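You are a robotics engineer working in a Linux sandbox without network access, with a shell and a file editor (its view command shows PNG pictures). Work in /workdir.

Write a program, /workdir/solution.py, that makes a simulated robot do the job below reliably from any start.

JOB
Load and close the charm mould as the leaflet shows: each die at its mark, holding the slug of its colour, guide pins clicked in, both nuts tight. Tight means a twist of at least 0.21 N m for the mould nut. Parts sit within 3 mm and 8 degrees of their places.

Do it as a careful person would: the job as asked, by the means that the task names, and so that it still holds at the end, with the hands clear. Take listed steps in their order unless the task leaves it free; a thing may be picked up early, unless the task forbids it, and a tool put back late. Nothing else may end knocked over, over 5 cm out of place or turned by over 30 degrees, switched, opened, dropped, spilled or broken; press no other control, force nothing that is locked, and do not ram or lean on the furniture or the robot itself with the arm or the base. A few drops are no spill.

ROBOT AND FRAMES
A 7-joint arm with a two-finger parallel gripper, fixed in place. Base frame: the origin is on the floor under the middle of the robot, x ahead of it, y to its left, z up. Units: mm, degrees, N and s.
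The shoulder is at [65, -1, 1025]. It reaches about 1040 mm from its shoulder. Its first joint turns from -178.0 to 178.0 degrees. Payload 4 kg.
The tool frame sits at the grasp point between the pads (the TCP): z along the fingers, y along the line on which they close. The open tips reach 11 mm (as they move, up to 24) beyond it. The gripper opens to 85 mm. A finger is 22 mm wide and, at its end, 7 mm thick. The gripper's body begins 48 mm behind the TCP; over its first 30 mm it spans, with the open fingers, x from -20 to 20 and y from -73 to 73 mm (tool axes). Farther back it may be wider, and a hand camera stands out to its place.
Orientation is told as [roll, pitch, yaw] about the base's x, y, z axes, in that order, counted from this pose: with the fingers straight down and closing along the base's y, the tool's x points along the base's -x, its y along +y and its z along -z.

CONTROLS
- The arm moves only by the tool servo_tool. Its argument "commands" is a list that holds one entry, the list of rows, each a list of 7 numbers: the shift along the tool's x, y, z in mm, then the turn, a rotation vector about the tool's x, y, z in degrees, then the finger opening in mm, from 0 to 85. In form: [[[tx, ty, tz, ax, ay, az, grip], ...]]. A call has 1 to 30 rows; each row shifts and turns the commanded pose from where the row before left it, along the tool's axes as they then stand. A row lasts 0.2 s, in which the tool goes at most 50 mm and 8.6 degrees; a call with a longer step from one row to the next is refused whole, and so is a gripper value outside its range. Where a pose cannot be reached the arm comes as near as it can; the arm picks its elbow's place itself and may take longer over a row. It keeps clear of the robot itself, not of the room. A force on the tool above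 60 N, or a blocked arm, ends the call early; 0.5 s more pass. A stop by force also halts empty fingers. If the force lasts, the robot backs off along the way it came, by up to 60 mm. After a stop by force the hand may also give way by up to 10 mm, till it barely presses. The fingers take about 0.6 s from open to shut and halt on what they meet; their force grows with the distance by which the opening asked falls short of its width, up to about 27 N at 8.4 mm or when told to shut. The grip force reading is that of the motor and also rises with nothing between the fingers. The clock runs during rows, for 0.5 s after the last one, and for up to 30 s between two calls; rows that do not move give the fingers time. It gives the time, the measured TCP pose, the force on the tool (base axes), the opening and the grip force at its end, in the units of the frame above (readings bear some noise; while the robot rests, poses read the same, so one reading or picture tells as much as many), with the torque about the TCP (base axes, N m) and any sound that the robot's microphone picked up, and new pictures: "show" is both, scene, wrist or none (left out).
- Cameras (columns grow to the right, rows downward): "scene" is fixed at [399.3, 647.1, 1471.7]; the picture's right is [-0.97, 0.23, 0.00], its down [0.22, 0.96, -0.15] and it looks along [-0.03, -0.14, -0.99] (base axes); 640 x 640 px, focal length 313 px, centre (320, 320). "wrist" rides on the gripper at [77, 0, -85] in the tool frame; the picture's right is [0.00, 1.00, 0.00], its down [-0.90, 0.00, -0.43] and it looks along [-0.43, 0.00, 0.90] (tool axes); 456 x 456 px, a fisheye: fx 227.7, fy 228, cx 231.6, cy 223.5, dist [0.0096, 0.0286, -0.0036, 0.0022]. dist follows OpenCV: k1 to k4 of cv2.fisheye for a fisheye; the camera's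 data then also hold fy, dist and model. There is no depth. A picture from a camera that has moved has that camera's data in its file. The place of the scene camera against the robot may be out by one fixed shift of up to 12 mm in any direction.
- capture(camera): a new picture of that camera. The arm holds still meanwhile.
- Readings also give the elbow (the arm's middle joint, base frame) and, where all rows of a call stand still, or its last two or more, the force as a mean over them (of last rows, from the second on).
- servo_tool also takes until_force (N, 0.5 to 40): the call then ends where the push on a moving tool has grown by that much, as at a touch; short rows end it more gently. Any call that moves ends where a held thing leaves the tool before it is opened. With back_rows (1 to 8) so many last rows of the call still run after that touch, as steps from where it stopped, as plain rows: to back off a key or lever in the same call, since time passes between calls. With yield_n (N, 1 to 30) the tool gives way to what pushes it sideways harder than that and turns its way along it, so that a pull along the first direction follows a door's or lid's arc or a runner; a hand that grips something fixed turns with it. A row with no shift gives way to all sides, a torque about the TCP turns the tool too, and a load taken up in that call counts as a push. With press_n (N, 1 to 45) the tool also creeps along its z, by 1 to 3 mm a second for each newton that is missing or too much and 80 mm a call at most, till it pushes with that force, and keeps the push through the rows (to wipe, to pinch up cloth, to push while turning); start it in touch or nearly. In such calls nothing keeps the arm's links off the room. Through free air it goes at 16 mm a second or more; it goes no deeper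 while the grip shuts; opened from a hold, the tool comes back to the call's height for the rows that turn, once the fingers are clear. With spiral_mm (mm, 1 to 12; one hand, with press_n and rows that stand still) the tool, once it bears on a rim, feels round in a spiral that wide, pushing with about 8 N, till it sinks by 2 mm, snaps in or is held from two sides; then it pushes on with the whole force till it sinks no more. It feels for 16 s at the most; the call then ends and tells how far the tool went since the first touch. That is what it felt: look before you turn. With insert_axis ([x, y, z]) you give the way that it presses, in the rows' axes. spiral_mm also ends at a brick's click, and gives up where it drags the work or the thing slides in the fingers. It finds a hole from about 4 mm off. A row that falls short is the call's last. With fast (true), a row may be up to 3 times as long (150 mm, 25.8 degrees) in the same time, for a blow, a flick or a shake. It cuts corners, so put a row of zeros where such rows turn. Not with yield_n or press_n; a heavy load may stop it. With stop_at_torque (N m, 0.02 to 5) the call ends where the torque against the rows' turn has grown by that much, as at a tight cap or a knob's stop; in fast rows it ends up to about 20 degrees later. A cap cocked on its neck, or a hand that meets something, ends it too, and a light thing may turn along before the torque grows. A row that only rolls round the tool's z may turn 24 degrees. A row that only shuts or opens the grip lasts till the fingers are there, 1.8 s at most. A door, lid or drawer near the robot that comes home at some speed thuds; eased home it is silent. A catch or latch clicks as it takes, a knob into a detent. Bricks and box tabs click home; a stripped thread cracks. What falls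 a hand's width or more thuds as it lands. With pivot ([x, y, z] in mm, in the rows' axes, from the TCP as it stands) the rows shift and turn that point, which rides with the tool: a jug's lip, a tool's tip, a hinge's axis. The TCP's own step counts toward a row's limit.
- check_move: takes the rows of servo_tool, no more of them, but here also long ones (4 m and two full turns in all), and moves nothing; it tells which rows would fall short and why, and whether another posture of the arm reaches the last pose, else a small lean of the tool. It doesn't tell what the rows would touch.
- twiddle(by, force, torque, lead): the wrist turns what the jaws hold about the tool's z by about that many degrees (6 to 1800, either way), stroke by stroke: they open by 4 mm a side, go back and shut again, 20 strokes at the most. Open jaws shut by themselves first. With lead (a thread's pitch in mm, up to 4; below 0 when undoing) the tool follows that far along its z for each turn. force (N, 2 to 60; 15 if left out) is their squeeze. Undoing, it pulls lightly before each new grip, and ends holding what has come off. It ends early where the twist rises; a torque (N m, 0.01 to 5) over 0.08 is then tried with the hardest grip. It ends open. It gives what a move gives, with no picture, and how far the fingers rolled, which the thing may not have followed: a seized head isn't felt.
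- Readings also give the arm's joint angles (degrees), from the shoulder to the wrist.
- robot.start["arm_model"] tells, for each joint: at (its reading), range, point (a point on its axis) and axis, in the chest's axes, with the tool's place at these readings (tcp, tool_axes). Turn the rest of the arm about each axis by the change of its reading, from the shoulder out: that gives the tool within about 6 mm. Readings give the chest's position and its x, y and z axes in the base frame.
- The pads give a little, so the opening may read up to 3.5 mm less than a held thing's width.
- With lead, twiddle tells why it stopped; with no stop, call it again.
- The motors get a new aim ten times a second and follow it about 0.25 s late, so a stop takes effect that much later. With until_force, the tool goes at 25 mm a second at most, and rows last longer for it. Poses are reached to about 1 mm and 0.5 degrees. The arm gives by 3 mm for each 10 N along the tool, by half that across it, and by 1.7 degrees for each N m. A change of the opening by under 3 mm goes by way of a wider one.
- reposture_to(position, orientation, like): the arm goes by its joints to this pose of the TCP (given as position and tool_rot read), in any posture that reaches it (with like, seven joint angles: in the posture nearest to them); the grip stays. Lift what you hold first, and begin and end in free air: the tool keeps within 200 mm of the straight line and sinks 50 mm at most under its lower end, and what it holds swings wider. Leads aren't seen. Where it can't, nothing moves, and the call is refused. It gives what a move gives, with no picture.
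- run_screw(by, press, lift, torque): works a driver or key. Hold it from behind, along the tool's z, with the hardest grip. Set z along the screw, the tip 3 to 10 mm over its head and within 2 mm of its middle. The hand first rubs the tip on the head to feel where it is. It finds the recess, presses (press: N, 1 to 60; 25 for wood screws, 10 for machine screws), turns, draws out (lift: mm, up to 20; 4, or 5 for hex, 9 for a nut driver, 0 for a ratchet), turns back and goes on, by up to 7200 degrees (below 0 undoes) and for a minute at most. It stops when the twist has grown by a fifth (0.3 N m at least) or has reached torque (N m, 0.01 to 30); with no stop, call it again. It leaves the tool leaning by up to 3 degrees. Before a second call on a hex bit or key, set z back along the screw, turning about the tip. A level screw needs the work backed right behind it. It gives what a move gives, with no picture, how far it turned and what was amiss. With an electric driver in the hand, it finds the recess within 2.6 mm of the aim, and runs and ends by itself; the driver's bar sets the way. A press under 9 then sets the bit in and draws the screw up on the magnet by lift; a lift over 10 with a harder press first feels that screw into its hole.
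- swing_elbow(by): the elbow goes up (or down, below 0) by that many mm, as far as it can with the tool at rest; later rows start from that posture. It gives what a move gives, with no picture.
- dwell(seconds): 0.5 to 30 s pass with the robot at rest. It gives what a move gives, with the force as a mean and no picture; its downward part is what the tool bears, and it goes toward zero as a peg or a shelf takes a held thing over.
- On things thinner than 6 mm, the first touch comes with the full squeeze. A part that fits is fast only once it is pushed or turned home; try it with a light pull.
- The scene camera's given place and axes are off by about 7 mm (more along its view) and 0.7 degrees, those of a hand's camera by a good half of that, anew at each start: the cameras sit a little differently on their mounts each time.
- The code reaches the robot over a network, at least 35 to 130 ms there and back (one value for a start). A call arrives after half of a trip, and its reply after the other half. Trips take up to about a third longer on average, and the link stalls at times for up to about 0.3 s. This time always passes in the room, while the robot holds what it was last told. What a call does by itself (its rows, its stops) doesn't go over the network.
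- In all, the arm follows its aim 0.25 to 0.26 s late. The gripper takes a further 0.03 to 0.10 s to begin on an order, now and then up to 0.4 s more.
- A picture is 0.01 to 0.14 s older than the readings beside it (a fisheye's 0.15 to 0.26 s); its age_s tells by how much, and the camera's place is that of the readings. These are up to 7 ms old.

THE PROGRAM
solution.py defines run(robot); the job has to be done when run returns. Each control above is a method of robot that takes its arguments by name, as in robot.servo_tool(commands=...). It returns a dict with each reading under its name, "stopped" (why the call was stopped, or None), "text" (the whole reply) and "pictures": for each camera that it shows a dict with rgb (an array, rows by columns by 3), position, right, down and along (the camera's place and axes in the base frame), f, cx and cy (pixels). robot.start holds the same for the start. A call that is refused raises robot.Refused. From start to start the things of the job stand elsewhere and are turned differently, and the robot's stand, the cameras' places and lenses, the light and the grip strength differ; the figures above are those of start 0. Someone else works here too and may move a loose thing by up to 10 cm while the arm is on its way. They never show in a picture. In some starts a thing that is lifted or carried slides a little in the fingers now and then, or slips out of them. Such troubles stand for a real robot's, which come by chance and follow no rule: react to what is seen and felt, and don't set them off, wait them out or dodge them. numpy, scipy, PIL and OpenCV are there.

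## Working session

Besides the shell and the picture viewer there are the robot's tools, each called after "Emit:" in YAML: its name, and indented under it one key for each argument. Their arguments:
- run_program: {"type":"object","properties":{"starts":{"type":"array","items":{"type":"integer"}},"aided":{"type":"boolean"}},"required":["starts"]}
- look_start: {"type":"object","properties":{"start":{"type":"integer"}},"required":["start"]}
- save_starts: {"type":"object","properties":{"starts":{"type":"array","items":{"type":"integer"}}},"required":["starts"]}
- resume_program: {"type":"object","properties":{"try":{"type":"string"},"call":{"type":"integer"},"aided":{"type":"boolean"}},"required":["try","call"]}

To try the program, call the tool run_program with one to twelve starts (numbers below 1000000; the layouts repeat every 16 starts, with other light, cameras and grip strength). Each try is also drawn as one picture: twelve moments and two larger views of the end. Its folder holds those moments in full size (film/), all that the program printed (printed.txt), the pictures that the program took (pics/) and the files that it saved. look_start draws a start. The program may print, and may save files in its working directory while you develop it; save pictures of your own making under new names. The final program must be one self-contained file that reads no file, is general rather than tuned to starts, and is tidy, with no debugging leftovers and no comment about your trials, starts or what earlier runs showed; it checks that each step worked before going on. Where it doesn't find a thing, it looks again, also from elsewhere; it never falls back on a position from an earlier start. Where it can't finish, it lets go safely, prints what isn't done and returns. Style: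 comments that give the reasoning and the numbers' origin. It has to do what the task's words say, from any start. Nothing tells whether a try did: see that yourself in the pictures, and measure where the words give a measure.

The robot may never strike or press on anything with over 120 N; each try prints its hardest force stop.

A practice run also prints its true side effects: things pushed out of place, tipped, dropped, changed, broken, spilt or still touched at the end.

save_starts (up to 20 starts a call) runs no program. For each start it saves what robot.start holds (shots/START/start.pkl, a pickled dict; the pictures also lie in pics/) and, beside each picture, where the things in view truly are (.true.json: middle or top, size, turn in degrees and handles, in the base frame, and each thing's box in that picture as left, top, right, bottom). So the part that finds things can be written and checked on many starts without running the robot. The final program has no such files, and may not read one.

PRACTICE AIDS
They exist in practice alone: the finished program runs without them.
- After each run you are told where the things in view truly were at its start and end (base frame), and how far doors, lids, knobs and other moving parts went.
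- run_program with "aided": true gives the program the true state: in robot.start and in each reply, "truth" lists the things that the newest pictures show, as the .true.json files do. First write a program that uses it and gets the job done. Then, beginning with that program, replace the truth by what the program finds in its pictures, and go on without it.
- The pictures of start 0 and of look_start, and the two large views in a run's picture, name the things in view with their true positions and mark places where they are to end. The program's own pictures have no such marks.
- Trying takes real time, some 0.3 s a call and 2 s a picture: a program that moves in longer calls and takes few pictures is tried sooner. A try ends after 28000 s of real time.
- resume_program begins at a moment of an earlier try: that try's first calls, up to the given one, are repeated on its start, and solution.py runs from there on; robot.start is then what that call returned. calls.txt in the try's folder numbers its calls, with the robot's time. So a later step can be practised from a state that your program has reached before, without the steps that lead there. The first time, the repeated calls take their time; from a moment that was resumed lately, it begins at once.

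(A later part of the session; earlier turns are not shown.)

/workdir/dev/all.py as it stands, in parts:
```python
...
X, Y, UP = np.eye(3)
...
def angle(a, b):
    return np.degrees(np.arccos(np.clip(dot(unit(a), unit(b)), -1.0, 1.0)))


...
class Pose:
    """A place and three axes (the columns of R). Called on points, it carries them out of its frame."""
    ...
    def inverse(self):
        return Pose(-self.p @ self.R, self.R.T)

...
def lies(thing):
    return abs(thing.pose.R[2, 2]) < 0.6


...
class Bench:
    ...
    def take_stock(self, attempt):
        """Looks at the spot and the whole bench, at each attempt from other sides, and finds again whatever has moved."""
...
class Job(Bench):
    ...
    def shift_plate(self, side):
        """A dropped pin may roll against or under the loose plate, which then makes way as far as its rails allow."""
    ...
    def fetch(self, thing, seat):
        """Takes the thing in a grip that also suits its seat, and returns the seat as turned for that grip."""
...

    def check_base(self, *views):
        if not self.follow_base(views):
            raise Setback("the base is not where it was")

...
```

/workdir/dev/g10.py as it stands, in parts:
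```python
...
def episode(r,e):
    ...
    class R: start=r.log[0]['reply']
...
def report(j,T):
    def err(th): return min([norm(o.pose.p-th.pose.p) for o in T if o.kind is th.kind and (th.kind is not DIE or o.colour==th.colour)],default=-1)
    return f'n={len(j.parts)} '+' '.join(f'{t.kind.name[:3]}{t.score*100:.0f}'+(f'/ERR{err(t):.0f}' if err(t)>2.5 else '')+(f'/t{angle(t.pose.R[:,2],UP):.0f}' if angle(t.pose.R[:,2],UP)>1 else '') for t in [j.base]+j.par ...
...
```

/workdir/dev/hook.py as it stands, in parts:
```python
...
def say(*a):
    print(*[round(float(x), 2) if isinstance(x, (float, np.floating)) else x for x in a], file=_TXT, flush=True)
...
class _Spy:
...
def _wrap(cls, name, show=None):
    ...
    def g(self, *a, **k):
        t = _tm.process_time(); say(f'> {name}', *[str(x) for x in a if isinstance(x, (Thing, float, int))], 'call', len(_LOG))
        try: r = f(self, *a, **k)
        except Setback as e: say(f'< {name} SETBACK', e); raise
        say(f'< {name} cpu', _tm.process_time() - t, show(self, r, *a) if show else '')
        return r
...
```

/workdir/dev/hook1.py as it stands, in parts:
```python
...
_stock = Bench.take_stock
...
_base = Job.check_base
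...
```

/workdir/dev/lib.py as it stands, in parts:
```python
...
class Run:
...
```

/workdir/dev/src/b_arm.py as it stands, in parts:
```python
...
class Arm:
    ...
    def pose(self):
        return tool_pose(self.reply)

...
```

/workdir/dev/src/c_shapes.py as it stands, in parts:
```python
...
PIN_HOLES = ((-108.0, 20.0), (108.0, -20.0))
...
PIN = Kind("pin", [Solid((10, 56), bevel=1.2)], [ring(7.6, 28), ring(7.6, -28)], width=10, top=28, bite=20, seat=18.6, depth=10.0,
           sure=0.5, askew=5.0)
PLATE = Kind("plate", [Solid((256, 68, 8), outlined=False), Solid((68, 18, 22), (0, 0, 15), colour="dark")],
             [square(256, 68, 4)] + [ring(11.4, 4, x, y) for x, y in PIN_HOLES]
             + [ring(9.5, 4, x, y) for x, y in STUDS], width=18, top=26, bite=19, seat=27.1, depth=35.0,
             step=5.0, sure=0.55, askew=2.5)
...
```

```bash
cd /workdir/dev; cat src/f_plan.py
```

```text
# ----------------------------------------------------------------------------------------- planning

CRUISE = 60.0     # the empty hand travels at least this far over the table
CARRY = 40.0      # a load goes just over a die on the board, so that it neither bounces nor rolls far if it falls
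NUT_ROOM = 10.0   # opened by this much, the fingers pass midway between a nut and the guide pin beside it


class Relief:
    """The heights of all that stands on the table, on a 1 mm grid, widened by a few sideways gaps.

    A hand that clears it at a pose also clears it on the way straight down to that pose.
    """

    GAPS = (1, 2, 4, 7, 12)
    COSTS = np.array([np.inf, 8.0, 2.5, 0.6, 0.15, 0.0])

    def __init__(self, things, table):
        self.table = table
        corners = np.vstack([thing.pose(thing.kind.corners)[:, :2] for thing in things])
        self.corner, self.size = corners.min(0) - 20, np.ptp(corners, axis=0).astype(int) + 40
        heights = np.full(self.size, table, np.float32)
        for thing in things:
            skin = thing.pose(thing.kind.skin)
            np.maximum.at(heights, self._cells(skin), skin[:, 2].astype(np.float32))
        self.levels = []
        for more in np.diff(np.r_[0, self.GAPS]):
            heights = cv2.dilate(heights, cv2.getStructuringElement(cv2.MORPH_ELLIPSE, (2 * more + 1, 2 * more + 1)))
            self.levels.append(heights)

    def _cells(self, points):
        cells = np.clip(points[..., :2] - self.corner + 0.5, 0, self.size - 1).astype(int)
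        return cells[..., 0], cells[..., 1]

    def headroom(self, points, level):
        return (points[..., 2] - self.levels[level][self._cells(points)]).min(-1)

    def crowding(self, points):
        """A cost that grows as the gap round the points shrinks, infinite where they would touch."""
        cells, level = self._cells(points), 0
        while level < len(self.GAPS) and (points[:, 2] - self.levels[level][cells]).min() > 0.4:
            level += 1
        return self.COSTS[level]

    def rise(self, points, height=CRUISE):
        """How far the points must go up (below 0: may come down) to be moved about freely."""
        return max(self.table + height - points[:, 2].min(), 14 - self.headroom(points, -1))


@functools.cache
def hand_points(*openings):
    """Points on the hand's surface at these openings: close on the fingers, wider and 4 mm out elsewhere."""
    points = []
    for k, piece in enumerate(hand_pieces(max(openings)) + hand_pieces(min(openings))[-4::2]):
        finger = piece[..., 2].max() > 0
        piece = piece + (0 if finger else 4) * np.sign(piece - piece.mean((0, 1, 2)))
        edges = [norm(np.diff(piece, axis=axis)).max() for axis in range(3)]
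        ticks = [np.linspace(0, 1, int(edge / (2.5 if finger else 7)) + 2) for edge in edges]
        grid = np.einsum("ai,bj,ck,ijkx->abcx", *[np.c_[1 - t, t] for t in ticks], piece, optimize=True)
        shell = np.ones(grid.shape[:3], bool)
        shell[1:-1, 1:-1, 1:-1] = False
        points.append(grid[shell])
    return np.vstack(points)


def pose_cost(arm, relief, pose, points, lift=70):
    """What speaks against a tool pose: strain on the arm, there and on the way in, a slant, and crowding."""
    slant = angle(pose.R[:, 2], -UP)
    if slant > 85:
        return np.inf
    cost = arm.strain(pose.p, pose.R) + (slant / 40) ** 2
    if np.isfinite(cost):
        cost += relief.crowding(pose(points))
    if np.isfinite(cost):
        cost += arm.strain(pose.p + UP * lift, pose.R)
    return float(cost)


def staleness(pose, tried):
    """Tool axes that were tried in vain cost more, so that another try is also another way."""
    return sum(2 * ramp(norm(rotvec(pose.R.T @ R)), 40, 0) for R in tried)


def alike(kind, pose, flips=False):
    """The poses in which a thing of this kind fills the same space."""
    step = 15 if kind.round else 90 if kind is DIE else 180
    sides = (0, 180) if flips and kind.round else (0,)
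    return [pose @ Pose((0, 0, 0), turn(X, side) @ turn(UP, yaw)) for side in sides for yaw in range(0, 360, step)]


def lies(thing):
    return abs(thing.pose.R[2, 2]) < 0.6


def resting(kind, spot, R):
    """The pose with these axes in which a thing has its lowest point at the spot's height."""
    return Pose(spot - UP * (kind.corners @ R[2]).min(), R)


def grips(kind, leans, bites=(1.0, 0.75)):
    """Tool poses in a thing's frame that close along its y, each with a cost for how little the pads cover."""
    tip = fingertip(kind.width)
    half = 4.0 if kind.round else 10.0
    strip = np.stack(np.meshgrid(np.linspace(-half, half, 9), 0, kind.top - np.linspace(0, kind.bite, 12)), -1).reshape(-1, 3)
    for lean in leans:
        R = hand_axes(0, lean)
        side = 1 if lean <= 0 else -1
        low_corner = R @ [11 * side, 0, tip]
        # Leaning, the pad's low corner has to come nearer to the thing's axis for the pad to cover that.
        places = {11} if lean == 0 else {5, 8} if abs(lean) < 40 else {-1, 2, 3.4, 5, 8, 12}
        for aside, bite in itertools.product(places, bites):
            grip = Pose([-aside * side, 0, kind.top - bite * kind.bite] - low_corner, R)
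            local = grip.inverse(strip)
            cover = np.mean((np.abs(local[:, 0]) <= 11.01) & (local[:, 2] <= tip + 0.01))
            if cover > 0.18:
                yield grip, 4 * (1 - cover) ** 2 + (1 - cover)


def plan_move(arm, relief, thing, seats, tried):
    """The cheapest way, if there is one, to take the thing to one of the seats: (its pose, grip, seat)."""
    kind = thing.kind
    poses = alike(kind, thing.pose, flips=True)
    taking, leaving = hand_points(kind.width, kind.width + 11), hand_points(kind.width, kind.width + 7)
    present = arm.unwound_yaw(arm.aim)
    # A lying part is stood up by a hand that leans one way to take it and the other way to set it.
    slight, steep = (0, 12, -12, 22, -22, 33, -33), (45, -45, 57, -57, 68, -68, 77, -77)
    for leans in (steep, slight) if lies(thing) else (slight, steep):
        best = (np.inf, None)
        for grip, weakness in grips(kind, leans):
            picks, places = [pose @ grip for pose in poses], [seat @ grip for seat in seats]
            pick_costs = np.array([pose_cost(arm, relief, pose, taking) + staleness(pose, tried) for pose in picks])
            if weakness + pick_costs.min() >= best[0]:
                continue
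            place_costs = np.array([pose_cost(arm, relief, pose, leaving) for pose in places])
            pick_yaws, place_yaws = (np.array([arm.unwound_yaw(pose) for pose in side]) for side in (picks, places))
            costs = (weakness + (pick_costs + np.abs(pick_yaws - present) / 500)[:, None] + place_costs
                     + np.abs(pick_yaws[:, None] - place_yaws) / 400)
            i, j = np.unravel_index(costs.argmin(), costs.shape)
            if costs[i, j] < best[0]:
                best = (costs[i, j], (poses[i], grip, seats[j]))
        if best[1]:
            break
    return best[1]


def plan_shift(arm, relief, thing, spots, tried):
    """A way, if there is one, to move an awkward part to one of the roomy spots: (grip, its width, the tool's pose over the spot).

    Any two opposite sides will do. The part keeps its stance, but a die that is upside down is rolled onto its side.
    """
    kind = thing.kind
    roll = kind is DIE and thing.pose.R[2, 2] < -0.6
    picks = [(np.inf,)]
    for pose, (axis, width) in itertools.product(alike(kind, thing.pose), ((1, kind.width), (2, 2 * kind.top))):
        if abs(pose.R[2, axis]) < 0.14 and kind is not PLATE:
            # On the round side of a lying part the tips must pass its middle. A pin may be taken by a free end,
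            # while its ends themselves slip from the pads easily.
            barrel = kind.round and axis == 1 and lies(thing)
            span = kind.top + 2 if barrel else 9
            for yaw, lean, share, depth in itertools.product((-90, 90), (45, -45) if roll else (0, 15, -15), np.linspace(-1, 1, 9),
                                                             (3.5, 2.5) if barrel else (4, 2, 0, -3)):
                R = hand_axes(heading(pose.R[:, axis]) + yaw, lean)
                pick = Pose(pose.p + R @ [share * span, 0, depth - fingertip(width)], R)
                cost = pose_cost(arm, relief, pick, hand_points(width, width + 8)) + staleness(pick, tried)
                picks.append((cost + 1.7 * share ** 2 - depth / 5 + 4 * (width > 50), pick, width, lean))
    if np.isinf(min(pick[0] for pick in picks)):
        return None
    _, pick, width, lean = min(picks, key=lambda pick: pick[0])
    grip, best = thing.pose.inverse @ pick, (np.inf, None)
    for spot, yaw in itertools.product(spots, range(0, 360, 30)):
        R = hand_axes(yaw, -lean if roll else lean) @ grip.R.T
        place = resting(kind, spot, R) @ grip
        # A lying part is next taken by a hand that leans toward its top, which is easiest toward the robot.
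        cost = pose_cost(arm, relief, place, hand_points(width, width + 7)) - R[:2, 2] @ unit(arm.shoulder - spot)[:2]
        best = min(best, (cost, place), key=lambda option: option[0])
    return best[1] and (grip, width, best[1])


def plan_strokes(arm, relief, places):
    """The grip and the yaws, clockwise, that turn a nut at these places best.

    The nut grips like an octagon, so strokes of whole eighths of a turn keep the pads on its flats.
    On its stud it stands over the narrower collar, so the tips may reach below it.
    """
    points = hand_points(NUT.width, NUT.width + NUT_ROOM)
    yaws = arm.bearing(places[0]) - 180 + np.arange(150, -151, -7.5)
    best = (0.0, None)
    for grip, weakness in grips(NUT, (0, 12, -12, 22, -22, 30, -30, 37, -37, 44, -44), bites=(1.0, 0.75, 1.3)):
        # An upright hand turns by its last joint alone, which is faster and keeps it better centred.
        ease = (2.0 if grip.R[2, 2] < -0.999 else -grip.R[2, 2]) / (1 + weakness)
        if ease * 30 ** 0.7 <= best[0]:
            continue
        costs = np.array([max(pose_cost(arm, relief, Pose(p, turn(UP, yaw)) @ grip, points, lift=15) for p in places)
                          for yaw in yaws])
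        for steps in range(6, 31, 6):
            for first in range(len(yaws) - steps):
                span = slice(first, first + steps + 1)
                merit = ease * steps ** 0.7 / (1 + 0.2 * costs[span].mean())
                if costs[span].max() < 4.5 and merit > best[0]:
                    best = (merit, (grip, yaws[span]))
    if not best[1]:
        raise Setback("there is no room to turn the nut")
    return best[1]


def plan_route(arm, relief, points, goal, hub, loaded):
    """Poses that carry the points of hand and load to above the goal, as low as is safe.

    The hand turns on the way, or else at one end or over the hub, whichever keeps it lowest.
    """
    start, best = arm.aim, (np.inf, None)
    hub = np.array([*hub[:2], max(start.p[2], goal.p[2])])
    for stops in ([], [Pose(start.p, goal.R)], [Pose(goal.p, start.R)], [Pose(hub, start.R), Pose(hub, goal.R)]):
        ends = [start, *stops, goal]
        poses = [start] + [pose for a, b in zip(ends, ends[1:]) for pose in arm.path(a, b, step=18, degrees=4)]
        rises = ndimage.maximum_filter1d([relief.rise(pose(points), CARRY if loaded else CRUISE) for pose in poses], 5)
        # A load comes down where it may, by up to 12 mm from one pose to the next.
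        count = np.arange(len(poses))
        rises = np.maximum(rises, -12 * loaded * np.minimum(count, count[::-1]))
        poses = [pose + UP * rise for pose, rise in zip(poses, rises)]
        strain = arm.strain(np.array([pose.p for pose in poses]), np.array([pose.R for pose in poses]))
        cost = len(poses) + max(pose.p[2] for pose in poses) / 2 + 10 * min(strain.max(), 4) + 60 * np.isinf(strain).sum()
        best = min(best, (cost, poses[:-1:2] + poses[-1:]), key=lambda option: option[0])
    return best[1]
```

```bash
cd /workdir/dev; cat src/g_bench.py; cat hook.py hook1.py hook2.py hook3.py
```

```text
# -------------------------------------------------------------------------------------------- bench

# First views, all with the fingertips above the leaflet: the TCP's bearing and distance from the shoulder, the
# hand's yaw from that bearing, its lean, and a further tilt outward. Varied yaws and leans are what calibrates
# the camera; the first three lie close together so that the leaflet's print can be matched between them.
OVERVIEW = ((88, 560, -50, 0, 30), (83, 560, -45, 0, 30), (78, 560, -40, 0, 30), (45, 520, -45, -20, 0),
            (55, 560, -120, 0, 0), (50, 580, -190, 22, 0), (25, 500, -260, 0, 0))
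OVERVIEW_HEIGHT = 1095.0
LENS = np.array([77.0, 0.0, -85.0])
KIT = {(PLATE, None): 1, **{(kind, colour): 1 for kind in (DIE, SLUG) for colour in COLOURS},
       (NUT, None): 2, (COLLAR, None): 2, (PIN, None): 2}


class Bench:
    """What is known of the table, and the moves that look at it and get about over it."""

    def __init__(self, robot):
        self.arm = Arm(robot)
        picture = robot.start["pictures"]["wrist"]
        axes = np.array([picture[key] for key in ("right", "down", "along")]).T
        self.mount = Pose((np.array(picture["position"]) - robot.start["position"]) @ axes)
        self.aside = self.table = self.base = self.board = self.leaflet = None
        self.parts, self.first_views, self.first_parts = [], [], []
        self.spot = None      # where the work is, and so where to look first if it goes wrong
        self.let_downs = []   # places where a part was thought to be and could not be taken
        self.held = self.held_width = self.in_hand = None

    def things(self, without=None):
        """All that stands on the table; what is home moves with the base."""
        for part in self.parts:
            if part.seat:
                part.pose = self.base.pose @ part.seat
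        return [thing for thing in (self.base, self.board, self.leaflet, *self.parts)
                if thing and thing is not without and thing is not self.held]

    def relief(self, without=None):
        return Relief(self.things(without), self.table)

    def grips(self, width):
        """Whether the jaws stand at this width; the pads give by up to 3.5 mm, on a pin by less."""
        return -min(3.5, 0.2 * width) < self.arm.width - width < 2.5

    def check(self, went=True):
        if self.held:
            if not self.grips(self.held_width):
                self.spot = (self.spot + self.arm.pose.p) / 2
                raise Setback(f"the {self.held} slipped out")
            self.spot = self.arm.pose(self.in_hand.p)
        if not went:
            raise Setback(f"the arm was stopped: {self.arm.reply['stopped'] or 'out of reach'}")

    def look(self, poses=()):
        """Goes through the poses and takes a picture, after a rest: it may be 0.26 s old, and the arm as late."""
        self.check(self.arm.follow(poses, still=2, show="wrist"))
        view = View(self.arm.reply, self.mount)
        if self.held:
            self.held.pose = view.tool @ self.in_hand
        return view

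    def travel(self, goal, opening=None):
        """Goes up and across to the goal, or to as near above it as is roomy, and looks from there."""
        arm = self.arm
        points = hand_points(round(arm.width), round(opening or arm.width))[::3]
        if self.held:
            points = np.vstack([points, self.in_hand(self.held.kind.skin[::5])])
        route = plan_route(arm, self.relief(), points, goal, self.board.pose.p, bool(self.held))
        if route[0].p[2] > arm.aim.p[2] + 3:
            self.check(arm.move(route[0], step=25))
        arm.square_elbow()
        if opening is not None:
            arm.opening = opening
        return self.look([pose for a, b in zip([arm.aim] + route[1:], route[1:]) for pose in arm.path(a, b)])

    def view_of(self, target, offset, yaw=None):
        """Looks at the target from about the offset, with the hand beside the line of sight; a list of one view or none."""
        arm, relief, points = self.arm, self.relief(), hand_points(6)[::3]
        yaw = arm.unwound_yaw(arm.aim) if yaw is None else arm.bearing(target) + yaw
        best = (np.inf, None)
        for way, lean, inward in itertools.product(range(0, 360, 20), (-25, 0, 25), (0, 80)):
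            R = hand_axes(way, lean)
            eye = offset + inward * unit((arm.shoulder - target) * [1, 1, 0])
            pose = Pose(target + eye - R @ LENS, R)
            rise = max(relief.rise(pose(points)), 0)
            pose += UP * rise
            # The fingers hide the picture from 30 degrees off the tool's axis on; it is sharpest at 25.
            cost = (arm.strain(pose.p, R) + (angle(-eye, R @ [-0.1, 0, 1]) / 25) ** 2 + rise / 20 + inward / 20
                    + abs(arm.unwound_yaw(pose) - yaw) / 80)
            best = min(best, (cost, pose), key=lambda option: option[0])
        return [self.travel(best[1], opening=6)] if best[1] else []

    def views_round(self, target, height, ways):
        """Views from the sides, counted from the target's bearing, 25 degrees off the vertical."""
        target = np.array([*target[:2], min(target[2], self.table + 50)])
        return [view for way in ways for view in self.view_of(target, height * (UP + 0.45 * turn(UP, self.arm.bearing(target) + way) @ X))]

    def overview(self, stations):
        arm, views = self.arm, []
        arm.opening = 6.0
        for bearing, distance, yaw, lean, tilt in stations:
            bearing += self.aside
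            p = arm.shoulder + distance * turn(UP, bearing) @ X
            R = turn(turn(UP, bearing + 20) @ -Y, tilt) @ hand_axes(bearing + yaw, lean)
            arm.square_elbow()
            arm.move(Pose([*p[:2], OVERVIEW_HEIGHT], R), still=2, show="wrist")
            if arm.reply["pictures"]:
                views.append(View(arm.reply, self.mount))
        return views

    def close_views(self):
        """Views from about 210 mm up, round the board and over the base."""
        board = self.board.pose
        outward = board.R[:, 1] * np.sign(board.R[:, 1] @ (board.p - self.arm.shoulder))
        left = np.cross(UP, outward)
        sights = [(board.p + left * aside + outward * (across / 3 - 20), UP * 215 + outward * across * 0.8, yaw)
                  for aside, across, yaw in ((-140, -70, -260), (-130, 50, -190), (0, -80, -120), (20, 50, -180),
                                             (150, -80, -260), (170, 40, -150))]
        near, far = sorted(self.base.pose([(-70, 0, 0), (70, 0, 0)]), key=lambda end: norm(end - board.p))
        return [view for sight in sights + [(near, UP * 200, -100), (far, UP * 200, -190)] for view in self.view_of(*sight)]

    def survey(self, aside):
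        """The first look at everything, from stations that lie so many degrees aside."""
        self.aside = aside
        self.arm.shift(UP * max(OVERVIEW_HEIGHT - self.arm.aim.p[2], 1))
        wide = self.overview(OVERVIEW)
        self.mount, cloud = calibrate(wide, self.mount)
        heights = cloud[:, 2]
        self.table = np.percentile(heights[np.abs(heights - np.median(heights)) < 45], 20)
        volume = Volume(wide, self.arm.shoulder[:2] - 150, self.arm.shoulder[:2] + 880, self.table + np.arange(6, 40, 4))
        self.base = find_base(volume)
        self.table = self.base.pose.p[2] - BASE_HEIGHT
        self.board = find_board(volume, self.table)
        self.leaflet = find_leaflet(cloud, self.table, wide, self.base.pose.p)
        close = self.close_views()
        views = wide + close
        self.mount, _ = calibrate(views, self.mount)
        fit(self.base, views, tilt=(0.3, 0.3, 3), reaches=(4, 3, 2))
        self.table = self.base.pose.p[2] - BASE_HEIGHT
        self.board.pose.p[2] = self.table + 4.5
        fit(self.board, views, shift=(9, 9, 0.1), tilt=(0.05, 0.05, 3))
        orient_board(self.board, views)
        self.parts, self.spot = [], self.board.pose.p
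        self.search(self.volume(views[3:]))
        if sum(part.score > part.kind.sure for part in self.parts) < sum(KIT.values()):
            self.take_stock(0)
        self.first_views, self.first_parts = views, [part.copy() for part in self.parts if part.score > part.kind.sure]

    def volume(self, views):
        middles = np.array([self.base.pose.p[:2], self.board.pose.p[:2]])
        return Volume(views, middles.min(0) - 330, middles.max(0) + 330, self.table + np.arange(2, 75, 7))

    def changes(self, thing, views):
        """How unlike the first views the thing's place looks in those taken from the same stations since."""
        skin = thing.pose(thing.kind.skin[::len(thing.kind.skin) // 60])
        changes = []
        for pair in itertools.product(self.first_views, views):
            if norm(pair[0].camera.p - pair[1].camera.p) < 12:
                seen = np.all([view.sample("clear", view.project(skin)) > 0.99 for view in pair], axis=0)
                then, now = (np.sqrt(np.abs(view.sample("rgb", view.project(skin)))) for view in pair)
                if seen.mean() > 0.7:
                    changes.append(norm(now - then)[seen].mean())
        return changes

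    def remoteness(self, p):
        return min(self.base.distance(p), self.board.distance(p))

    def free_to_visit(self, p):
        """Farther out stand tall things that are not in the height map."""
        return self.remoteness(p) < 160 and not (self.leaflet and self.leaflet.distance(p) < 90)

    def doubt(self, thing, views):
        """Look-alikes lie far from the base and the board, are printed on the leaflet, or lay there already
        while the real parts were elsewhere."""
        p = thing.pose.p
        doubt = 0.2 * ramp(self.remoteness(p), 70, 220) + 0.05 * sum(norm(p - place) < 12 for place in self.let_downs)
        if self.leaflet:
            doubt += 0.3 * ramp(self.leaflet.distance(p), 12, 6)
        known = [part for part in self.first_parts if str(part) == str(thing) and norm(part.pose.p - p) > 10]
        if len(known) == KIT[thing.kind, thing.colour]:
            # Grain and blur alone make a change of about 0.04, steel on steel 0.11, any other part 0.2 and more.
            doubt += np.interp(np.median(self.changes(thing, views) or 0.08), (0.06, 0.1, 0.2), (0.3, 0, -0.1))
        return doubt

    def search(self, volume):
        """Finds the parts of the kit that are not accounted for, and returns the finds that need a better look."""
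        def lacking(kind, colour=None):
            return KIT[kind, colour] - sum(part.kind is kind and part.colour == colour for part in self.parts)

        doubt = functools.partial(self.doubt, views=volume.views)
        places = socket_places(self.board) + [self.base.pose((x, y, PIN.seat + 5)) for x, y in PIN_HOLES]
        pins = standing_pins([p for p in places if all(part.distance(p) > 0 for part in self.parts)], volume.views, self.things())
        finds = [pin for pin in pins[:lacking(PIN)] if pin.score > LIKELY]
        self.parts += finds
        for kind, colour in KIT:
            if lacking(kind, colour):
                found = find_parts(volume, kind, colour, self.things(), self.relief(), lacking(kind, colour), doubt)
                self.parts += [part for part in found if part.score > LIKELY]
                finds += found
        return [part for part in finds if part.score < part.kind.sure + 0.1]

    def take_stock(self, attempt):
        """Looks at the spot and the whole bench, at each attempt from other sides, and finds again whatever has moved."""
        ways = 70 * attempt + np.array([-100, 100, 180])
        views = self.views_round(self.spot, 150, ways) + self.close_views()
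        volume = self.volume(views)
        if not self.follow_base(views):
            self.find_base_again(volume)
        if fit(self.board, views, self.things(), shift=(9, 9, 0.1), tilt=(0.05, 0.05, 3)) < 0.25:
            way, self.board = self.board.pose.R[:, 0], find_board(volume, self.table)
            self.board.pose = max(alike(BOARD, self.board.pose), key=lambda pose: pose.R[:, 0] @ way)
        for part in [part for part in self.parts if not part.seat]:
            fit(part, nearest(views, part.pose.p), self.things(), shift=(3, 3, 3), tilt=(5, 5, 5), reaches=(4, 3, 2))
            # A pin's outline fits nearly as well anywhere along its axis, so it is always sought anew.
            if part.score < part.kind.sure or part.kind is PIN:
                self.parts.remove(part)
            else:
                rest(part, views, self.things(), self.table)
        # What is missing or fits poorly is sought again, with views from farther out and from close by.
        poor, spots = self.search(volume), [self.spot]
        for wider in (True, False):
            unseen = [p for p in (part.pose.p for part in poor) if norm((spots - p)[:, :2]).min() > 40 and self.free_to_visit(p)]
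            wider &= bool(poor) or len(self.parts) < sum(KIT.values())
            if wider:
                middle = self.board.pose.p
                self.travel(Pose([*middle[:2], OVERVIEW_HEIGHT], hand_axes(self.arm.bearing(middle) - 120)))
                views += self.overview(OVERVIEW[2:])
            for place in unseen[:2]:
                spots.append(place)
                views += self.views_round(place, 150, ways)
            if wider or unseen:
                self.parts = [part for part in self.parts if part not in poor]
                poor = self.search(self.volume(views))
        self.let_downs += [part.pose.p for part in poor if part not in self.parts]

    def follow_base(self, views):
        """Measures the base near where it was: it is loose, and every touch may shift it a little."""
        before, hiding = self.base.pose, self.things(self.base) + [self.held] * bool(self.held)
        if fit(self.base, nearest(views, before.p), hiding, shift=(3, 3, 0.1), tilt=(0.05, 0.05, 1), reaches=(4, 2, 2)) > 0.6:
            return True
        starts = [before @ Pose((x, y, 0), turn(UP, yaw)) for x in (-6, 0, 6) for y in (-6, 0, 6) for yaw in (-2, 0, 2)]
        found = best_fit(BASE, None, starts, views, hiding, shift=(5, 5, 0.1), tilt=(0.05, 0.05, 2))
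        self.base.pose = found.pose if found.score > 0.45 else before
        return found.score > 0.45

    def find_base_again(self, volume):
        """By its marks, or by the plate's handle once the plate covers them."""
        before = self.base.pose
        if any(part.kind is PLATE and part.seat for part in self.parts):
            guesses = [Pose(blob.cells.mean(0), turn(UP, blob.lengthwise)) for blob in volume.blobs("dark", PLATE.width, 0.05)
                       if blob.p[2] > before.p[2] + PLATE.seat + 4 and norm(blob.p - before.p) < 170][:5]
        else:
            guesses = [find_base(volume).pose]
        for guess in guesses:
            pose = max(alike(BASE, guess), key=lambda pose: pose.R[:, 0] @ before.R[:, 0])
            self.base.pose = Pose([*pose.p[:2], before.p[2]], pose.R)
            if self.follow_base(volume.views):
                return
        self.base.pose = before
        raise Setback("the mould is not to be seen")




# ======== DEV HOOK
import pickle as _pk, time as _tm, traceback as _tb
np.set_printoptions(precision=2, suppress=True, linewidth=200)
_LOG = []; _TXT = open('dbg.txt', 'w'); _TRUTH = []
def say(*a):
    print(*[round(float(x), 2) if isinstance(x, (float, np.floating)) else x for x in a], file=_TXT, flush=True)
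def _note(T):
    for t in T or []:
        if t['name'] not in ('mould base', 'pressure plate') and 'die' not in t['name']:
            c = [o for o in _TRUTH if o['name'] == t['name'] and norm(np.array(o['centre']) - t['centre']) < 12]
        else: c = [o for o in _TRUTH if o['name'] == t['name']]
        for o in c: _TRUTH.remove(o)
        _TRUTH.append(t)
def thing_of(t):
    n = t['name']; c = np.array(t['centre'], float); R = turn(UP, t.get('yaw', 0))
    if 'die' in n: return Thing(DIE, Pose(c, R), dict(h='red', s='yellow', f='blue', b='green')[n[0]])
    if 'base' in n: return Thing(BASE, Pose(c - [0, 0, 16.6], R))
    if 'plate' in n: return Thing(PLATE, Pose(c - [0, 0, 11], R))
    for k, K in (('slug', SLUG), ('pin', PIN), ('collar', COLLAR), ('nut', NUT)):
        if k in n: return Thing(K, Pose(c, R))
def terr(th):
    T = _LAST[0] if _LAST[0] else []
    c = [(thing_of(t), t) for t in T]; c = [(o, t) for o, t in c if o and o.kind is th.kind and (th.kind is not DIE or o.colour == th.colour)]
    if not c: return '-'
    o, t = min(c, key=lambda o: norm(o[0].pose.p - th.pose.p))
    return f"err{(th.pose.p - o.pose.p).round(1)} tilt {angle(th.pose.R[:,2],UP):.0f}/{t['tilt']}" + (f" yaw{wrap(4*(heading(th.pose.R[:,0])-t['yaw']))/4:.1f}" if not th.kind.round else '')
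_LAST = [None]
class _Spy:
    def __init__(s, r): s.r = r; s.start = r.start; s.Refused = r.Refused; _note(r.start.get('truth')); _LOG.append(dict(call='start', reply=r.start))
    def __getattr__(s, name):
        def f(**k):
            r = _TAMPER[0](s.r, name, k) if _TAMPER[0] else getattr(s.r, name)(**k)
            if r.get('pictures'): _note(r.get('truth')); _LAST[0] = r.get('truth')
            _LOG.append(dict(call=name, args=k, reply={a: b for a, b in r.items() if a != 'arm_model' and (a != 'truth' or r.get('pictures'))}))
            o = {a: b for a, b in k.items() if a not in ('commands', 'show', 'like', 'position', 'orientation', 'insert_axis')}
            x = {a: (b[:70] if isinstance(b, str) else b) for a, b in r.items() if a not in ('clock', 'position', 'tool_rot', 'contact_force', 'ft_torque', 'grip_width', 'finger_force', 'stopped', 'text', 'pictures', 'joint angles', 'elbow', 'chest position', 'chest axes', 'truth', 'arm_model', 'mean force', "joints allow a turn about the tool's z of")}
            say(f'    [{len(_LOG)-1}]', r.get('clock'), name[:5], len(k['commands'][0]) if 'commands' in k else '', o or '', r.get('position'), r.get('tool_rot'), 'F', r.get('mean force', r.get('contact_force')), 'T', r.get('ft_torque'), 'w', r.get('grip_width'), 'j3', (r.get('joint angles') or [0]*3)[2], x or '', 'PIC' if r.get('pictures') else '')
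            return r
        return f
_fit = fit
def fit(thing, views, *a, **k):
    p0 = thing.pose; s = _fit(thing, views, *a, **k)
    if len(views) == 1 and k.get('tilt') == (0.1, 0.1, 4): say('  hover', thing, s, 'moved', thing.pose.p - p0.p, terr(thing))
    return s
_JOB = [None]; _TAMPER = [None]
def _wrap(cls, name, show=None):
    f = getattr(cls, name)
    def g(self, *a, **k):
        t = _tm.process_time(); say(f'> {name}', *[str(x) for x in a if isinstance(x, (Thing, float, int))], 'call', len(_LOG))
        try: r = f(self, *a, **k)
        except Setback as e: say(f'< {name} SETBACK', e); raise
        say(f'< {name} cpu', _tm.process_time() - t, show(self, r, *a) if show else '')
        return r
    setattr(cls, name, g)
def _state(job):
    _LOG.append(dict(call='state', mount=(job.mount.p, job.mount.R), table=job.table, things=[(t.kind.name, t.colour, t.pose.p.copy(), t.pose.R.copy(), t.score, t.seat and (t.seat.p.copy(), t.seat.R)) for t in job.things()]))
import json as _js
def _fmt(t): return f'{t} {t.score:.2f} {terr(t)}'
_survey = Bench.survey
def survey(self, aside):
    _survey(self, aside); _LAST[0] = list(_TRUTH); _JOB[0] = self
    say('mount', self.mount.p, rotvec(self.mount.R), 'table', self.table, 'marks', self.base.marks, 'leaflet', self.leaflet and (self.leaflet.pose.p, self.leaflet.score))
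    for t in self.things(): say('  ', _fmt(t))
    _state(self)
    TT = [t for t in map(thing_of, _TRUTH) if t and t.kind is not BASE]
    bad = [t for t in self.parts if not any(o.kind is t.kind and norm(o.pose.p - t.pose.p) < 5 for o in TT)]
    if TT and bad or len(self.parts) != 15 or not self.leaflet: print('survey bad', list(map(str, bad)), len(self.parts), bool(self.leaflet))
Bench.survey = survey
_stock = Bench.take_stock
def take_stock(self, spot, more):
    say('> stock', spot, more, 'call', len(_LOG)); _state(self); t0 = _tm.process_time()
    _stock(self, spot, more); _state(self); say('< stock cpu', _tm.process_time() - t0, len(self.parts))
    for t in self.things():
        if not t.seat: say('  ', _fmt(t))
Bench.take_stock = take_stock
_wrap(Job, 'fetch', lambda s, r, *a: f'lean {angle(s.arm.aim.R[:,2],-UP):.0f}')
_wrap(Job, 'lower', lambda s, r, *a: f'short {r:.1f}')
_wrap(Job, 'confirm', lambda s, r, t, seat, v: 'off %.1f %.1f %.1f' % s.misfit(t, seat))
_wrap(Job, 'push_home')
_wrap(Job, "reach_nut", lambda s, r, n: f"lean {angle(s.strokes[n][0].R[:,2],-UP):.0f} {np.ptp(s.strokes[n][1]):.0f}")
_wrap(Job, 'play', lambda s, r, *a: f'play {r:.2f}')
_wrap(Job, 'screw', lambda s, r, *a: f'{a[1]:.0f}>{r if r is None else round(r)}')
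_wrap(Job, 'put_down')
_wrap(Job, 'free_hand')
_grip = Job.check_grip
def check_grip(self, view):
    a = self.in_hand; _grip(self, view); d = a.inverse @ self.in_hand
    say('  grip', self.held, self.in_hand.p - a.p, rotvec(d.R), terr(self.held))
    if norm(d.p) > 2: print('slid', self.held, d.p.round(1), terr(self.held))
Job.check_grip = check_grip
_base = Job.check_base
def check_base(self, view):
    a = self.base.pose; _base(self, view); say('  base', self.base.score, self.base.pose.p - a.p, terr(self.base))
Job.check_base = check_base
def run(robot):
    try:
        job = Job(_Spy(robot)); job.work()
        if robot.start.get('truth'):
            job.view_of(job.base.pose.p, UP * 260); _state(job); B = [t for t in _LAST[0] if t['name'] == 'mould base'][0]; P = thing_of(B).pose.inverse
            say('END', ' '.join(f"{t['name'].split()[-1][:3]}{P(t['centre']).round(0).astype(int).tolist()}t{t['tilt']}" for t in _LAST[0] if 'yaw' in t and thing_of(t) and t is not B))
        if '_after' in globals(): _after(job)
    except Exception: print(_tb.format_exc()[-700:])
    _pk.dump(_LOG, open('log.pkl', 'wb'))
_BASES = {0: [327.0, 625.0], 1: [285.0, 592.0], 2: [205.0, 693.0], 3: [246.0, 616.0], 4: [143.0, 578.0], 5: [127.0, 692.0], 6: [286.0, 619.0], 7: [224.0, 672.0], 8: [237.0, 516.0], 9: [284.0, 680.0], 10: [169.0, 569.0], 11: [162.0, 503.0], 12: [320.0, 569.0], 13: [268.0, 649.0], 14: [236.0, 504.0], 15: [243.0, 579.0]}
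def _layout(robot):
    b = [t for t in robot.start['truth'] if t['name'] == 'mould base'][0]['centre'][:2]
    return min(_BASES, key=lambda k: norm(np.array(_BASES[k]) - b))
_COUNT = {}
def _tamper(r, name, k):
    job = _JOB[0]
    if name == 'servo_tool' and job and job.held and k.get('show') == 'wrist' and len(k['commands'][0]) >= 7:
        n = job.held.kind.name; _COUNT[n] = _COUNT.get(n, 0) + 1
        f = FAULTS.get(_layout(r), {}).get((n, _COUNT[n]))
        if f is not None:
            rows = k['commands'][0]; m = max(int(f * (len(rows) - 2)), 1)
            r.servo_tool(commands=[rows[:m] + [[0] * 6 + [job.held.kind.width + 14]]], show='none')
            rep = dict(r.servo_tool(commands=[[[0] * 7]], show='none')); rep['stopped'] = 'dropped'; say('> INJECT', n, f); say('< INJECT')
            return rep
    return getattr(r, name)(**k)
_TAMPER[0] = _tamper
FAULTS = {3: {('slug', 3): 0.5, ('collar', 2): 0.5}, 4: {('die', 2): 0.5, ('nut', 1): 0.5}, 7: {('pin', 1): 0.3}, 10: {('plate', 1): 0.3, ('slug', 1): 0.3}, 12: {('collar', 1): 0.3, ('die', 4): 0.7}}
def _after(job):
    arm = job.arm
    for stud in STUDS:
        nut = job.nut_at(stud)
        if not nut: continue
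        job.reach_nut(nut); grip, yaws = job.strokes[nut]; c = job.base.pose(nut.seat.p)
        hold = lambda a: Pose(c, turn(UP, yaws.mean() - a)) @ grip
        arm.move(hold(0) + UP * 14, still=1); arm.move(hold(0), until_force=6); arm.grip(0); o = []
        for a in (2, 4, 6, 8, 10, 12, 14, 16):
            arm.follow([hold(a)], still=1); o.append(round(arm.twist(c), 2))
            if o[-1] > 0.3: break
        say('PROBE', ' '.join(map(str, o)), 'w', arm.width); print('probe', ' '.join(map(str, o)))
        arm.grip(38); arm.shift(UP * 30)
```

```bash
cd /workdir/dev; cat ed.py; cat lib.py; cat g8.py; cat g10.py; cat w16.py; cat dg.py; cat g5.py | head -60
```

```text
def sub(f,a,b):
    s=open('/workdir/dev/src/'+f).read(); assert s.count(a)==1,(f,a,s.count(a)); open('/workdir/dev/src/'+f,'w').write(s.replace(a,b))
def between(f,a,b,new):
    s=open('/workdir/dev/src/'+f).read(); i=s.index(a); j=s.index(b,i) if b else len(s); open('/workdir/dev/src/'+f,'w').write(s[:i]+new+s[j:])
import glob,pickle,time,sys,os
os.environ.setdefault('OMP_NUM_THREADS','1'); os.environ.setdefault('OPENBLAS_NUM_THREADS','1')
exec(compile(''.join(open(f).read() for f in sorted(glob.glob('/workdir/dev/src/*.py'))),'/workdir/dev/all.py','exec'))
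open('/workdir/dev/all.py','w').write(''.join(open(f).read() for f in sorted(glob.glob('/workdir/dev/src/*.py'))))
np.set_printoptions(precision=2,suppress=True,linewidth=170)
def logs(pat='0[01][09]'):
    return sorted(glob.glob(f'/workdir/runs/{pat}_start*/log.pkl'),key=lambda s:int(s.split('start')[1].split('/')[0]))
def reply(l): return dict(l['read'],pictures=dict(wrist=l['pic']))
def load(f,n=10):
    log=pickle.load(open(f,'rb')); r=reply(log[0]); pic=log[0]['pic']
    C=np.array([pic[k] for k in ('right','down','along')]).T
    m0=Pose((np.array(pic['position'])-r['position'])@C)
    cf=f.replace('log.pkl','cal.pkl')
    if os.path.exists(cf): p,R,cloud=pickle.load(open(cf,'rb')); m=Pose(p,R)
    else:
        m,cloud=calibrate([View(reply(l),m0) for l in log[:n]],m0); pickle.dump((m.p,m.R,cloud),open(cf,'wb'))
    log[0]['truth']=log[0]['read']['truth']
    return log,[View(reply(l),m) for l in log],m,cloud
def truths(log,rng):
    T=[]
    for i in rng:
        for t in log[i]['truth']:
            if not any(o['name']==t['name'] and norm(np.array(o['centre'])-t['centre'])<8 for o in T): T.append(t)
    return T
def thing_of(t):
    n=t['name']; c=np.array(t['centre'],float); R=turn(UP,t.get('yaw',0))
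    if 'die' in n: return Thing(DIE,Pose(c,R),dict(h='red',s='yellow',f='blue',b='green')[n[0]])
    if 'base' in n: return Thing(BASE,Pose(c-[0,0,16.6],R))
    if 'plate' in n: return Thing(PLATE,Pose(c-[0,0,11],R))
    if 'board' in n: return Thing(BOARD,Pose([c[0],c[1],784.5],R))
    for k,K in (('slug',SLUG),('pin',PIN),('collar',COLLAR),('nut',NUT)):
        if k in n: return Thing(K,Pose(c,R))
def draw(v,things,sc=3,box=None,others=None):
    im=cv2.resize((v.rgb[...,::-1]*255*(0.6+0.4*v.maps['clear'][...,None]/255)).astype(np.uint8),None,fx=sc,fy=sc,interpolation=cv2.INTER_CUBIC)
    for t in things:
        p,_,_=model_edges(t,v,things if others is None else others)
        for q in v.project(p): cv2.circle(im,tuple(((q+.5)*sc-.5).round().astype(int).tolist()),1 if sc>2 else 0,(255,0,255),-1)
    if box is not None:
        c,h=box; im=cv2.getRectSubPix(im,(int(2*h*sc),int(2*h*sc)),tuple(map(float,(v.project(c)+.5)*sc)))
    return im
def sheet(ims,cols,out='/workdir/pics/a.png'):
    ims=list(ims)
    while len(ims)%cols: ims.append(np.zeros_like(ims[0]))
    cv2.imwrite(out,np.vstack([np.hstack(ims[i:i+cols]) for i in range(0,len(ims),cols)]))
KINDS={k.name:k for k in (BASE,BOARD,LEAFLET,DIE,SLUG,PIN,PLATE,COLLAR,NUT)}
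class Run:
    def __init__(s,name):
        s.name=name; s.log=pickle.load(open(glob.glob(f'/workdir/runs/{name}*/log.pkl')[0],'rb'))
        s.states=[i for i,l in enumerate(s.log) if l['call']=='state']
        pic=s.log[0]['reply']['pictures']['wrist']; C=np.array([pic[k] for k in ('right','down','along')]).T
        s.m0=s.mount=Pose((np.array(pic['position'])-s.log[0]['reply']['position'])@C)
        if s.states: s.mount=Pose(*s.log[s.states[0]]['mount']); s.table=s.log[s.states[0]]['table']
        s.pics=[i for i,l in enumerate(s.log) if l['call']!='state' and i and 'wrist' in l['reply'].get('pictures',{})]
    def view(s,i): return View(s.log[i]['reply'],s.mount)
    def survey(s): return [s.view(i) for i in s.pics if i<s.states[0]]
    def things(s,k=0):
        out=[]
        for n,c,p,R,sc,*seat in s.log[s.states[k]]['things']:
            t=Thing(KINDS[n],Pose(p,R),c); t.score=sc; t.seat=Pose(*seat[0]) if seat and seat[0] else None; out.append(t)
        return out
    def truth(s,idx):
        T=[]
        for i in idx:
            for t in s.log[i]['reply'].get('truth') or []:
                if 'yaw' in t and not any(o['name']==t['name'] and norm(np.array(o['centre'])-t['centre'])<8 for o in T): T.append(t)
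        out=[]
        for t in T:
            th=thing_of(t)
            if th: th.tilt=t['tilt']; out.append(th)
        return out
from lib import *
import resource
for name in sys.argv[1:]:
    r=Run(name); r.mount=r.m0; V=r.survey(); T=r.truth([i for i in r.pics if i<r.states[0]])
    class R: start=r.log[0]['reply']
    j=Job(R); t0=time.process_time(); j.arm.shift=lambda *a:None; j.overview=lambda *a:V[:7]; j.close_views=lambda:V[7:]; j.take_stock=lambda *a:print("STOCK",end=" "); j.survey(0)
    def err(th): return min([norm(o.pose.p-th.pose.p) for o in T if o.kind is th.kind and (th.kind is not DIE or o.colour==th.colour)],default=-1)
    print(name,f'{time.process_time()-t0:.0f}s {resource.getrusage(0).ru_maxrss>>10}MB table {j.table:.1f} lf {j.leaflet and round(j.leaflet.score,2)} n={len(j.parts)}',' '.join(f'{t.kind.name[:3]}{t.score*100:.0f}'+(f'/ERR{err(t):.0f}' if err(t)>2.5 else '')+(f'/t{angle(t.pose.R[:,2],UP):.0f}' if angle(t.pose.R[:,2],UP)>1 else '') for t in [j.base]+j.parts))
# replay of take_stock episodes: g10.py RUN [episode ...]
from lib import *
def episode(r,e):
    k=r.states.index(e) if e in r.states else 1+2*e; a,b=r.states[k:k+2]
    class R: start=r.log[0]['reply']
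    j=Job(R); j.mount=r.mount; j.spot=np.zeros(3); j.table=r.table
    th=r.things(k); j.base,j.board=th[:2]; j.leaflet=th[2] if th[2].kind is LEAFLET else None; j.parts=[t for t in th if t.kind not in (BASE,BOARD,LEAFLET)]
    j.first_views=r.survey(); j.first_parts=[t for t in r.things(0) if t.kind not in (BASE,BOARD,LEAFLET) and t.score>t.kind.sure]
    idx=[i for i in r.pics if a<i<b]; V=[r.view(i) for i in idx]
    q=[V[:3]]; j.views_round=lambda *a:q.pop() if q else []; j.close_views=lambda:V[3:10]; w=[V[10:]]; j.overview=lambda *a:w.pop() if w else []; j.travel=lambda *a,**k:None
    return j,V,r.truth(idx),len(V)>10
def report(j,T):
    def err(th): return min([norm(o.pose.p-th.pose.p) for o in T if o.kind is th.kind and (th.kind is not DIE or o.colour==th.colour)],default=-1)
    return f'n={len(j.parts)} '+' '.join(f'{t.kind.name[:3]}{t.score*100:.0f}'+(f'/ERR{err(t):.0f}' if err(t)>2.5 else '')+(f'/t{angle(t.pose.R[:,2],UP):.0f}' if angle(t.pose.R[:,2],UP)>1 else '') for t in [j.base]+j.parts if not t.seat)
if __name__=='__main__':
  for name in sys.argv[1:]:
    name,*es=name.split(':'); r=Run(name)
    for e in map(int,es) if es else range((len(r.states)-1)//2):
        j,V,T,more=episode(r,e)
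        if len(V)<10: continue
        t0=time.process_time()
        try: j.take_stock(int(more)); o=report(j,T)
        except Setback as x: o=str(x)
        print(name,e,len(V),f'{time.process_time()-t0:.0f}s',o,flush=True)
from v2 import *
def trial(j,thing,label):
    rec={}
    j.take=lambda t,g,w,room: rec.update(pick=t.pose@g,w=w,g=g); j.put_down=lambda p: rec.update(place=p)
    t0=time.process_time()
    try: j.set_aside(thing,j.relief(thing))
    except Setback as e: msg=str(e)
    if rec:
        end=rec['place']@rec['g'].inverse
        print(label,f"pick lean {angle(rec['pick'].R[:,2],-UP):.0f} w {rec['w']} place lean {angle(rec['place'].R[:,2],-UP):.0f} end tilt {angle(end.R[:,2],UP):.0f} at",j.board.pose.inverse(end.p).round(),f'{time.process_time()-t0:.0f}s')
    else: print(label,msg)
for name in ('015_start86','014_start70'):
    r=Run(name); j,V,T,more=episode(r,0); j.take_stock(np.zeros(3),0)
    col=[t for t in j.parts if t.kind is COLLAR and not t.seat][0]
    trial(j,col,name+' collar')
rng=np.random.default_rng(1)
r=Run('015_start86'); j,V,T,more=episode(r,0); j.take_stock(np.zeros(3),0)
for K in (DIE,SLUG,NUT,COLLAR):
  for k in range(4):
    spot=j.board.pose([rng.uniform(-150,60),rng.uniform(-60,60),4.5]) if k<2 else j.base.pose([rng.uniform(-100,100),-90,-25.4])
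    R=turn(UP,rng.uniform(0,360))@turn(Y,180 if K is DIE and k%2 else 90)
    t=Thing(K,resting(K,spot,R),'red' if K in (DIE,SLUG) else None); j.parts.append(t); trial(j,t,f'{K.name} {k}'); j.parts.remove(t)
import sys,re,glob
f=glob.glob(f'/workdir/runs/{sys.argv[1]}*/dbg.txt')[0]; L=open(f).read().split('\n')
def sh(l):
    l=re.sub(r"'stopped in row (\d+)': .(the force on the tool changed|it sank|the torque against|[^,}]{0,40})[^}]*",lambda m:f'STOP{m[1]} {m[2][:22] if "force on" not in m[2] else "f"}',l)
    l=l.replace("'the tool went since the first touch'",'went').replace("'","").replace('servo','').replace(', ',',').replace('until_force: ','uf').replace('stop_at_torque: ','sat')
    if 'T' not in sys.argv: l=re.sub(r' T \[[^]]*\]','',l)
    return re.sub(r' j3 \S+','',re.sub(r' +',' ',l))
if len(sys.argv)==2:
    o=''
    for l in L:
        if l[:1] in '<>' and l:
            l=re.sub(r'cpu \S+','',l)
            if l[0]=='>': o+=('\n' if re.search('fetch|stock|reach_nut|INJ',l) else '')+(' '+l[2:].replace('call ','@') if re.search('fetch|stock|reach_nut|INJ|push',l) else '')
            else: o+=' '+' '.join(l.split()[2:])
        elif l.startswith('END'): o+='\n'+l
    print(re.sub(r' +',' ',o))
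else:
    on=False
    for l in L:
        m=re.match(r'\s+\[(\d+)\]',l)
        if m: on=int(sys.argv[2])<=int(m[1])<=int(sys.argv[3])
        if on and not l.startswith('> '): print(sh(l))
from fake import *
import lib
for s in map(int,sys.argv[1:]):
    r=fake_robot(s); j=Job(r)
    T=json.load(open(f'/workdir/shots/{s}/pics/000_scene.true.json'))['things']; TT=[t for t in map(thing_of,T) if t]
    j.base=[t for t in TT if t.kind is BASE][0]; j.parts=[t for t in TT if t.kind is not BASE]; j.table=780.; j.base.marks=COLOURS
    for t,c in zip([t for t in TT if t.kind is SLUG],COLOURS): t.colour=c
    pl=[t for t in TT if t.kind is PLATE][0]; R=turn(UP,-45); c=pl.pose.p-R@[-45,60,0]; c[2]=784.5; j.board=Thing(BOARD,Pose(c,R))
    lib.View=lambda reply,m:type('V',(),dict(tool=tool_pose(reply),camera=tool_pose(reply),project=lambda s,p:p[:,:2]))()
    def ff(t,*a,**k): t.score=1; return 1
    lib.fit=ff; out=[]
    f0=Job.fetch; 
    def fetch(t,seat):
        r.held=t.kind.width; t0=time.time(); o=f0(j,t,seat); out.append(f'{t.kind.name[:3]} l{angle(j.arm.aim.R[:,2],-UP):.0f} {time.time()-t0:.0f}s'); return o
    j.fetch=fetch
    def lower(goal): j.arm.move(goal); j.arm.heard='snap'; return 0
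    j.lower=lower
    j.survey=lambda a:None; j.take_stock=lambda *a:None
    j.parts=[t for t in j.parts if t.kind is not PIN]+[Thing(PIN,Pose(p)) for p in socket_places(j.board)]
    p0=j.play; cnt=[0]
    def play(n):
        z=n.seat.p[2]; p0(n); n.seat.p[2]=z; g,y=j.strokes[n]; out.append(f'STROKE l{angle(g.R[:,2],-UP):.0f} {np.ptp(y)}'); cnt[0]+=1; return 3 if cnt[0]==3 else 0
    j.play=play; s0=j.screw
    def screw(n,d):
        s0(n,d); out.append(f'scr{d:.0f}'); return 10 if d==135 else None
    j.screw=screw
    j.work(); print(s,round(r.clock),' | '.join(out))
```

```bash
cd /workdir/dev; python3 - <<'E'
s=open('hook.py').read()
s=s.replace("def take_stock(self, spot, more):\n    say('> stock', spot, more,","def take_stock(self, more):\n    say('> stock', self.spot, more,").replace("_stock(self, spot, more); _state","_stock(self, more); _state")
s=s.replace("def check_base(self, view):\n    a = self.base.pose; _base(self, view);","def check_base(self, *views):\n    a = self.base.pose; _base(self, *views);")
s=s.replace("_wrap(Job, 'put_down')","_wrap(Job, 'put_down')\n_wrap(Job, 'dab')\n_wrap(Job, 'shift_plate')")
open('hook.py','w').write(s)
E
grep -n "stock\|check_base\|dab" hook.py
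cat > w23.py <<'E'
from g10 import *
def trial(j,thing,seat,label):
    rec=[]
    j.take=lambda t,g,w,room: rec.append(f"take {t} lean {angle((t.pose@g).R[:,2],-UP):.0f} w {w} grip {g.p.round(1)}"); j.put_down=lambda p: rec.append(f'put lean {angle(p.R[:,2],-UP):.0f} at {j.board.pose.inverse(p.p).round()}')
    t0=time.process_time()
    try: j.fetch(thing,seat); msg='fetched'
    except Setback as e: msg=str(e)
    print(label,j.board.pose.inverse(thing.pose.p).round(),f'tilt {angle(thing.pose.R[:,2],UP):.0f}',rec,msg,f'{time.process_time()-t0:.0f}s',flush=True)
for name in sys.argv[1:]:
    name,e=name.split(':')
    r=Run(name); j,V,T,more=episode(r,int(e)); j.take_stock(0); print(report(j,T))
    for pin in [t for t in j.parts if t.kind is PIN and not t.seat and lies(t)]:
        for h in PIN_HOLES: trial(j,pin,Pose((*h,PIN.seat)),name)
    for side in (1,-1):
        rec=[]
        j.take=lambda t,g,w,room: rec.append(f"take {t} lean {angle((t.pose@g).R[:,2],-UP):.0f} w {w} grip {g.p.round(1)}"); j.put_down=lambda p: rec.append(f'put lean {angle(p.R[:,2],-UP):.0f} at {j.board.pose.inverse(p.p).round()}')
        j.shift_plate(side); print('plate',side,j.board.pose.inverse([t for t in j.parts if t.kind is PLATE][0].pose.p).round(),rec)
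E
(python3 w23.py 016_start99:0 > o1.txt 2>&1 &) ; python3 w23.py 016_start103:0; sleep 5; cat o1.txt
```

```text
Traceback (most recent call last):
  File "/workdir/dev/w23.py", line 11, in <module>
    r=Run(name); j,V,T,more=episode(r,int(e)); j.take_stock(0); print(report(j,T))
                                               ~~~~~~~~~~~~^^^
  File "/workdir/dev/all.py", line 1268, in take_stock
    volume = self.volume(views)
  File "/workdir/dev/all.py", line 1213, in volume
    return Volume(views, middles.min(0) - 330, middles.max(0) + 330, self.table + np.arange(2, 75, 7))
  File "/workdir/dev/all.py", line 588, in __init__
    self.agreement = {colour: np.zeros_like(count) for colour in views[0].maps if colour != "clear"}
                                                                 ~~~~~^^^
IndexError: list index out of range
```

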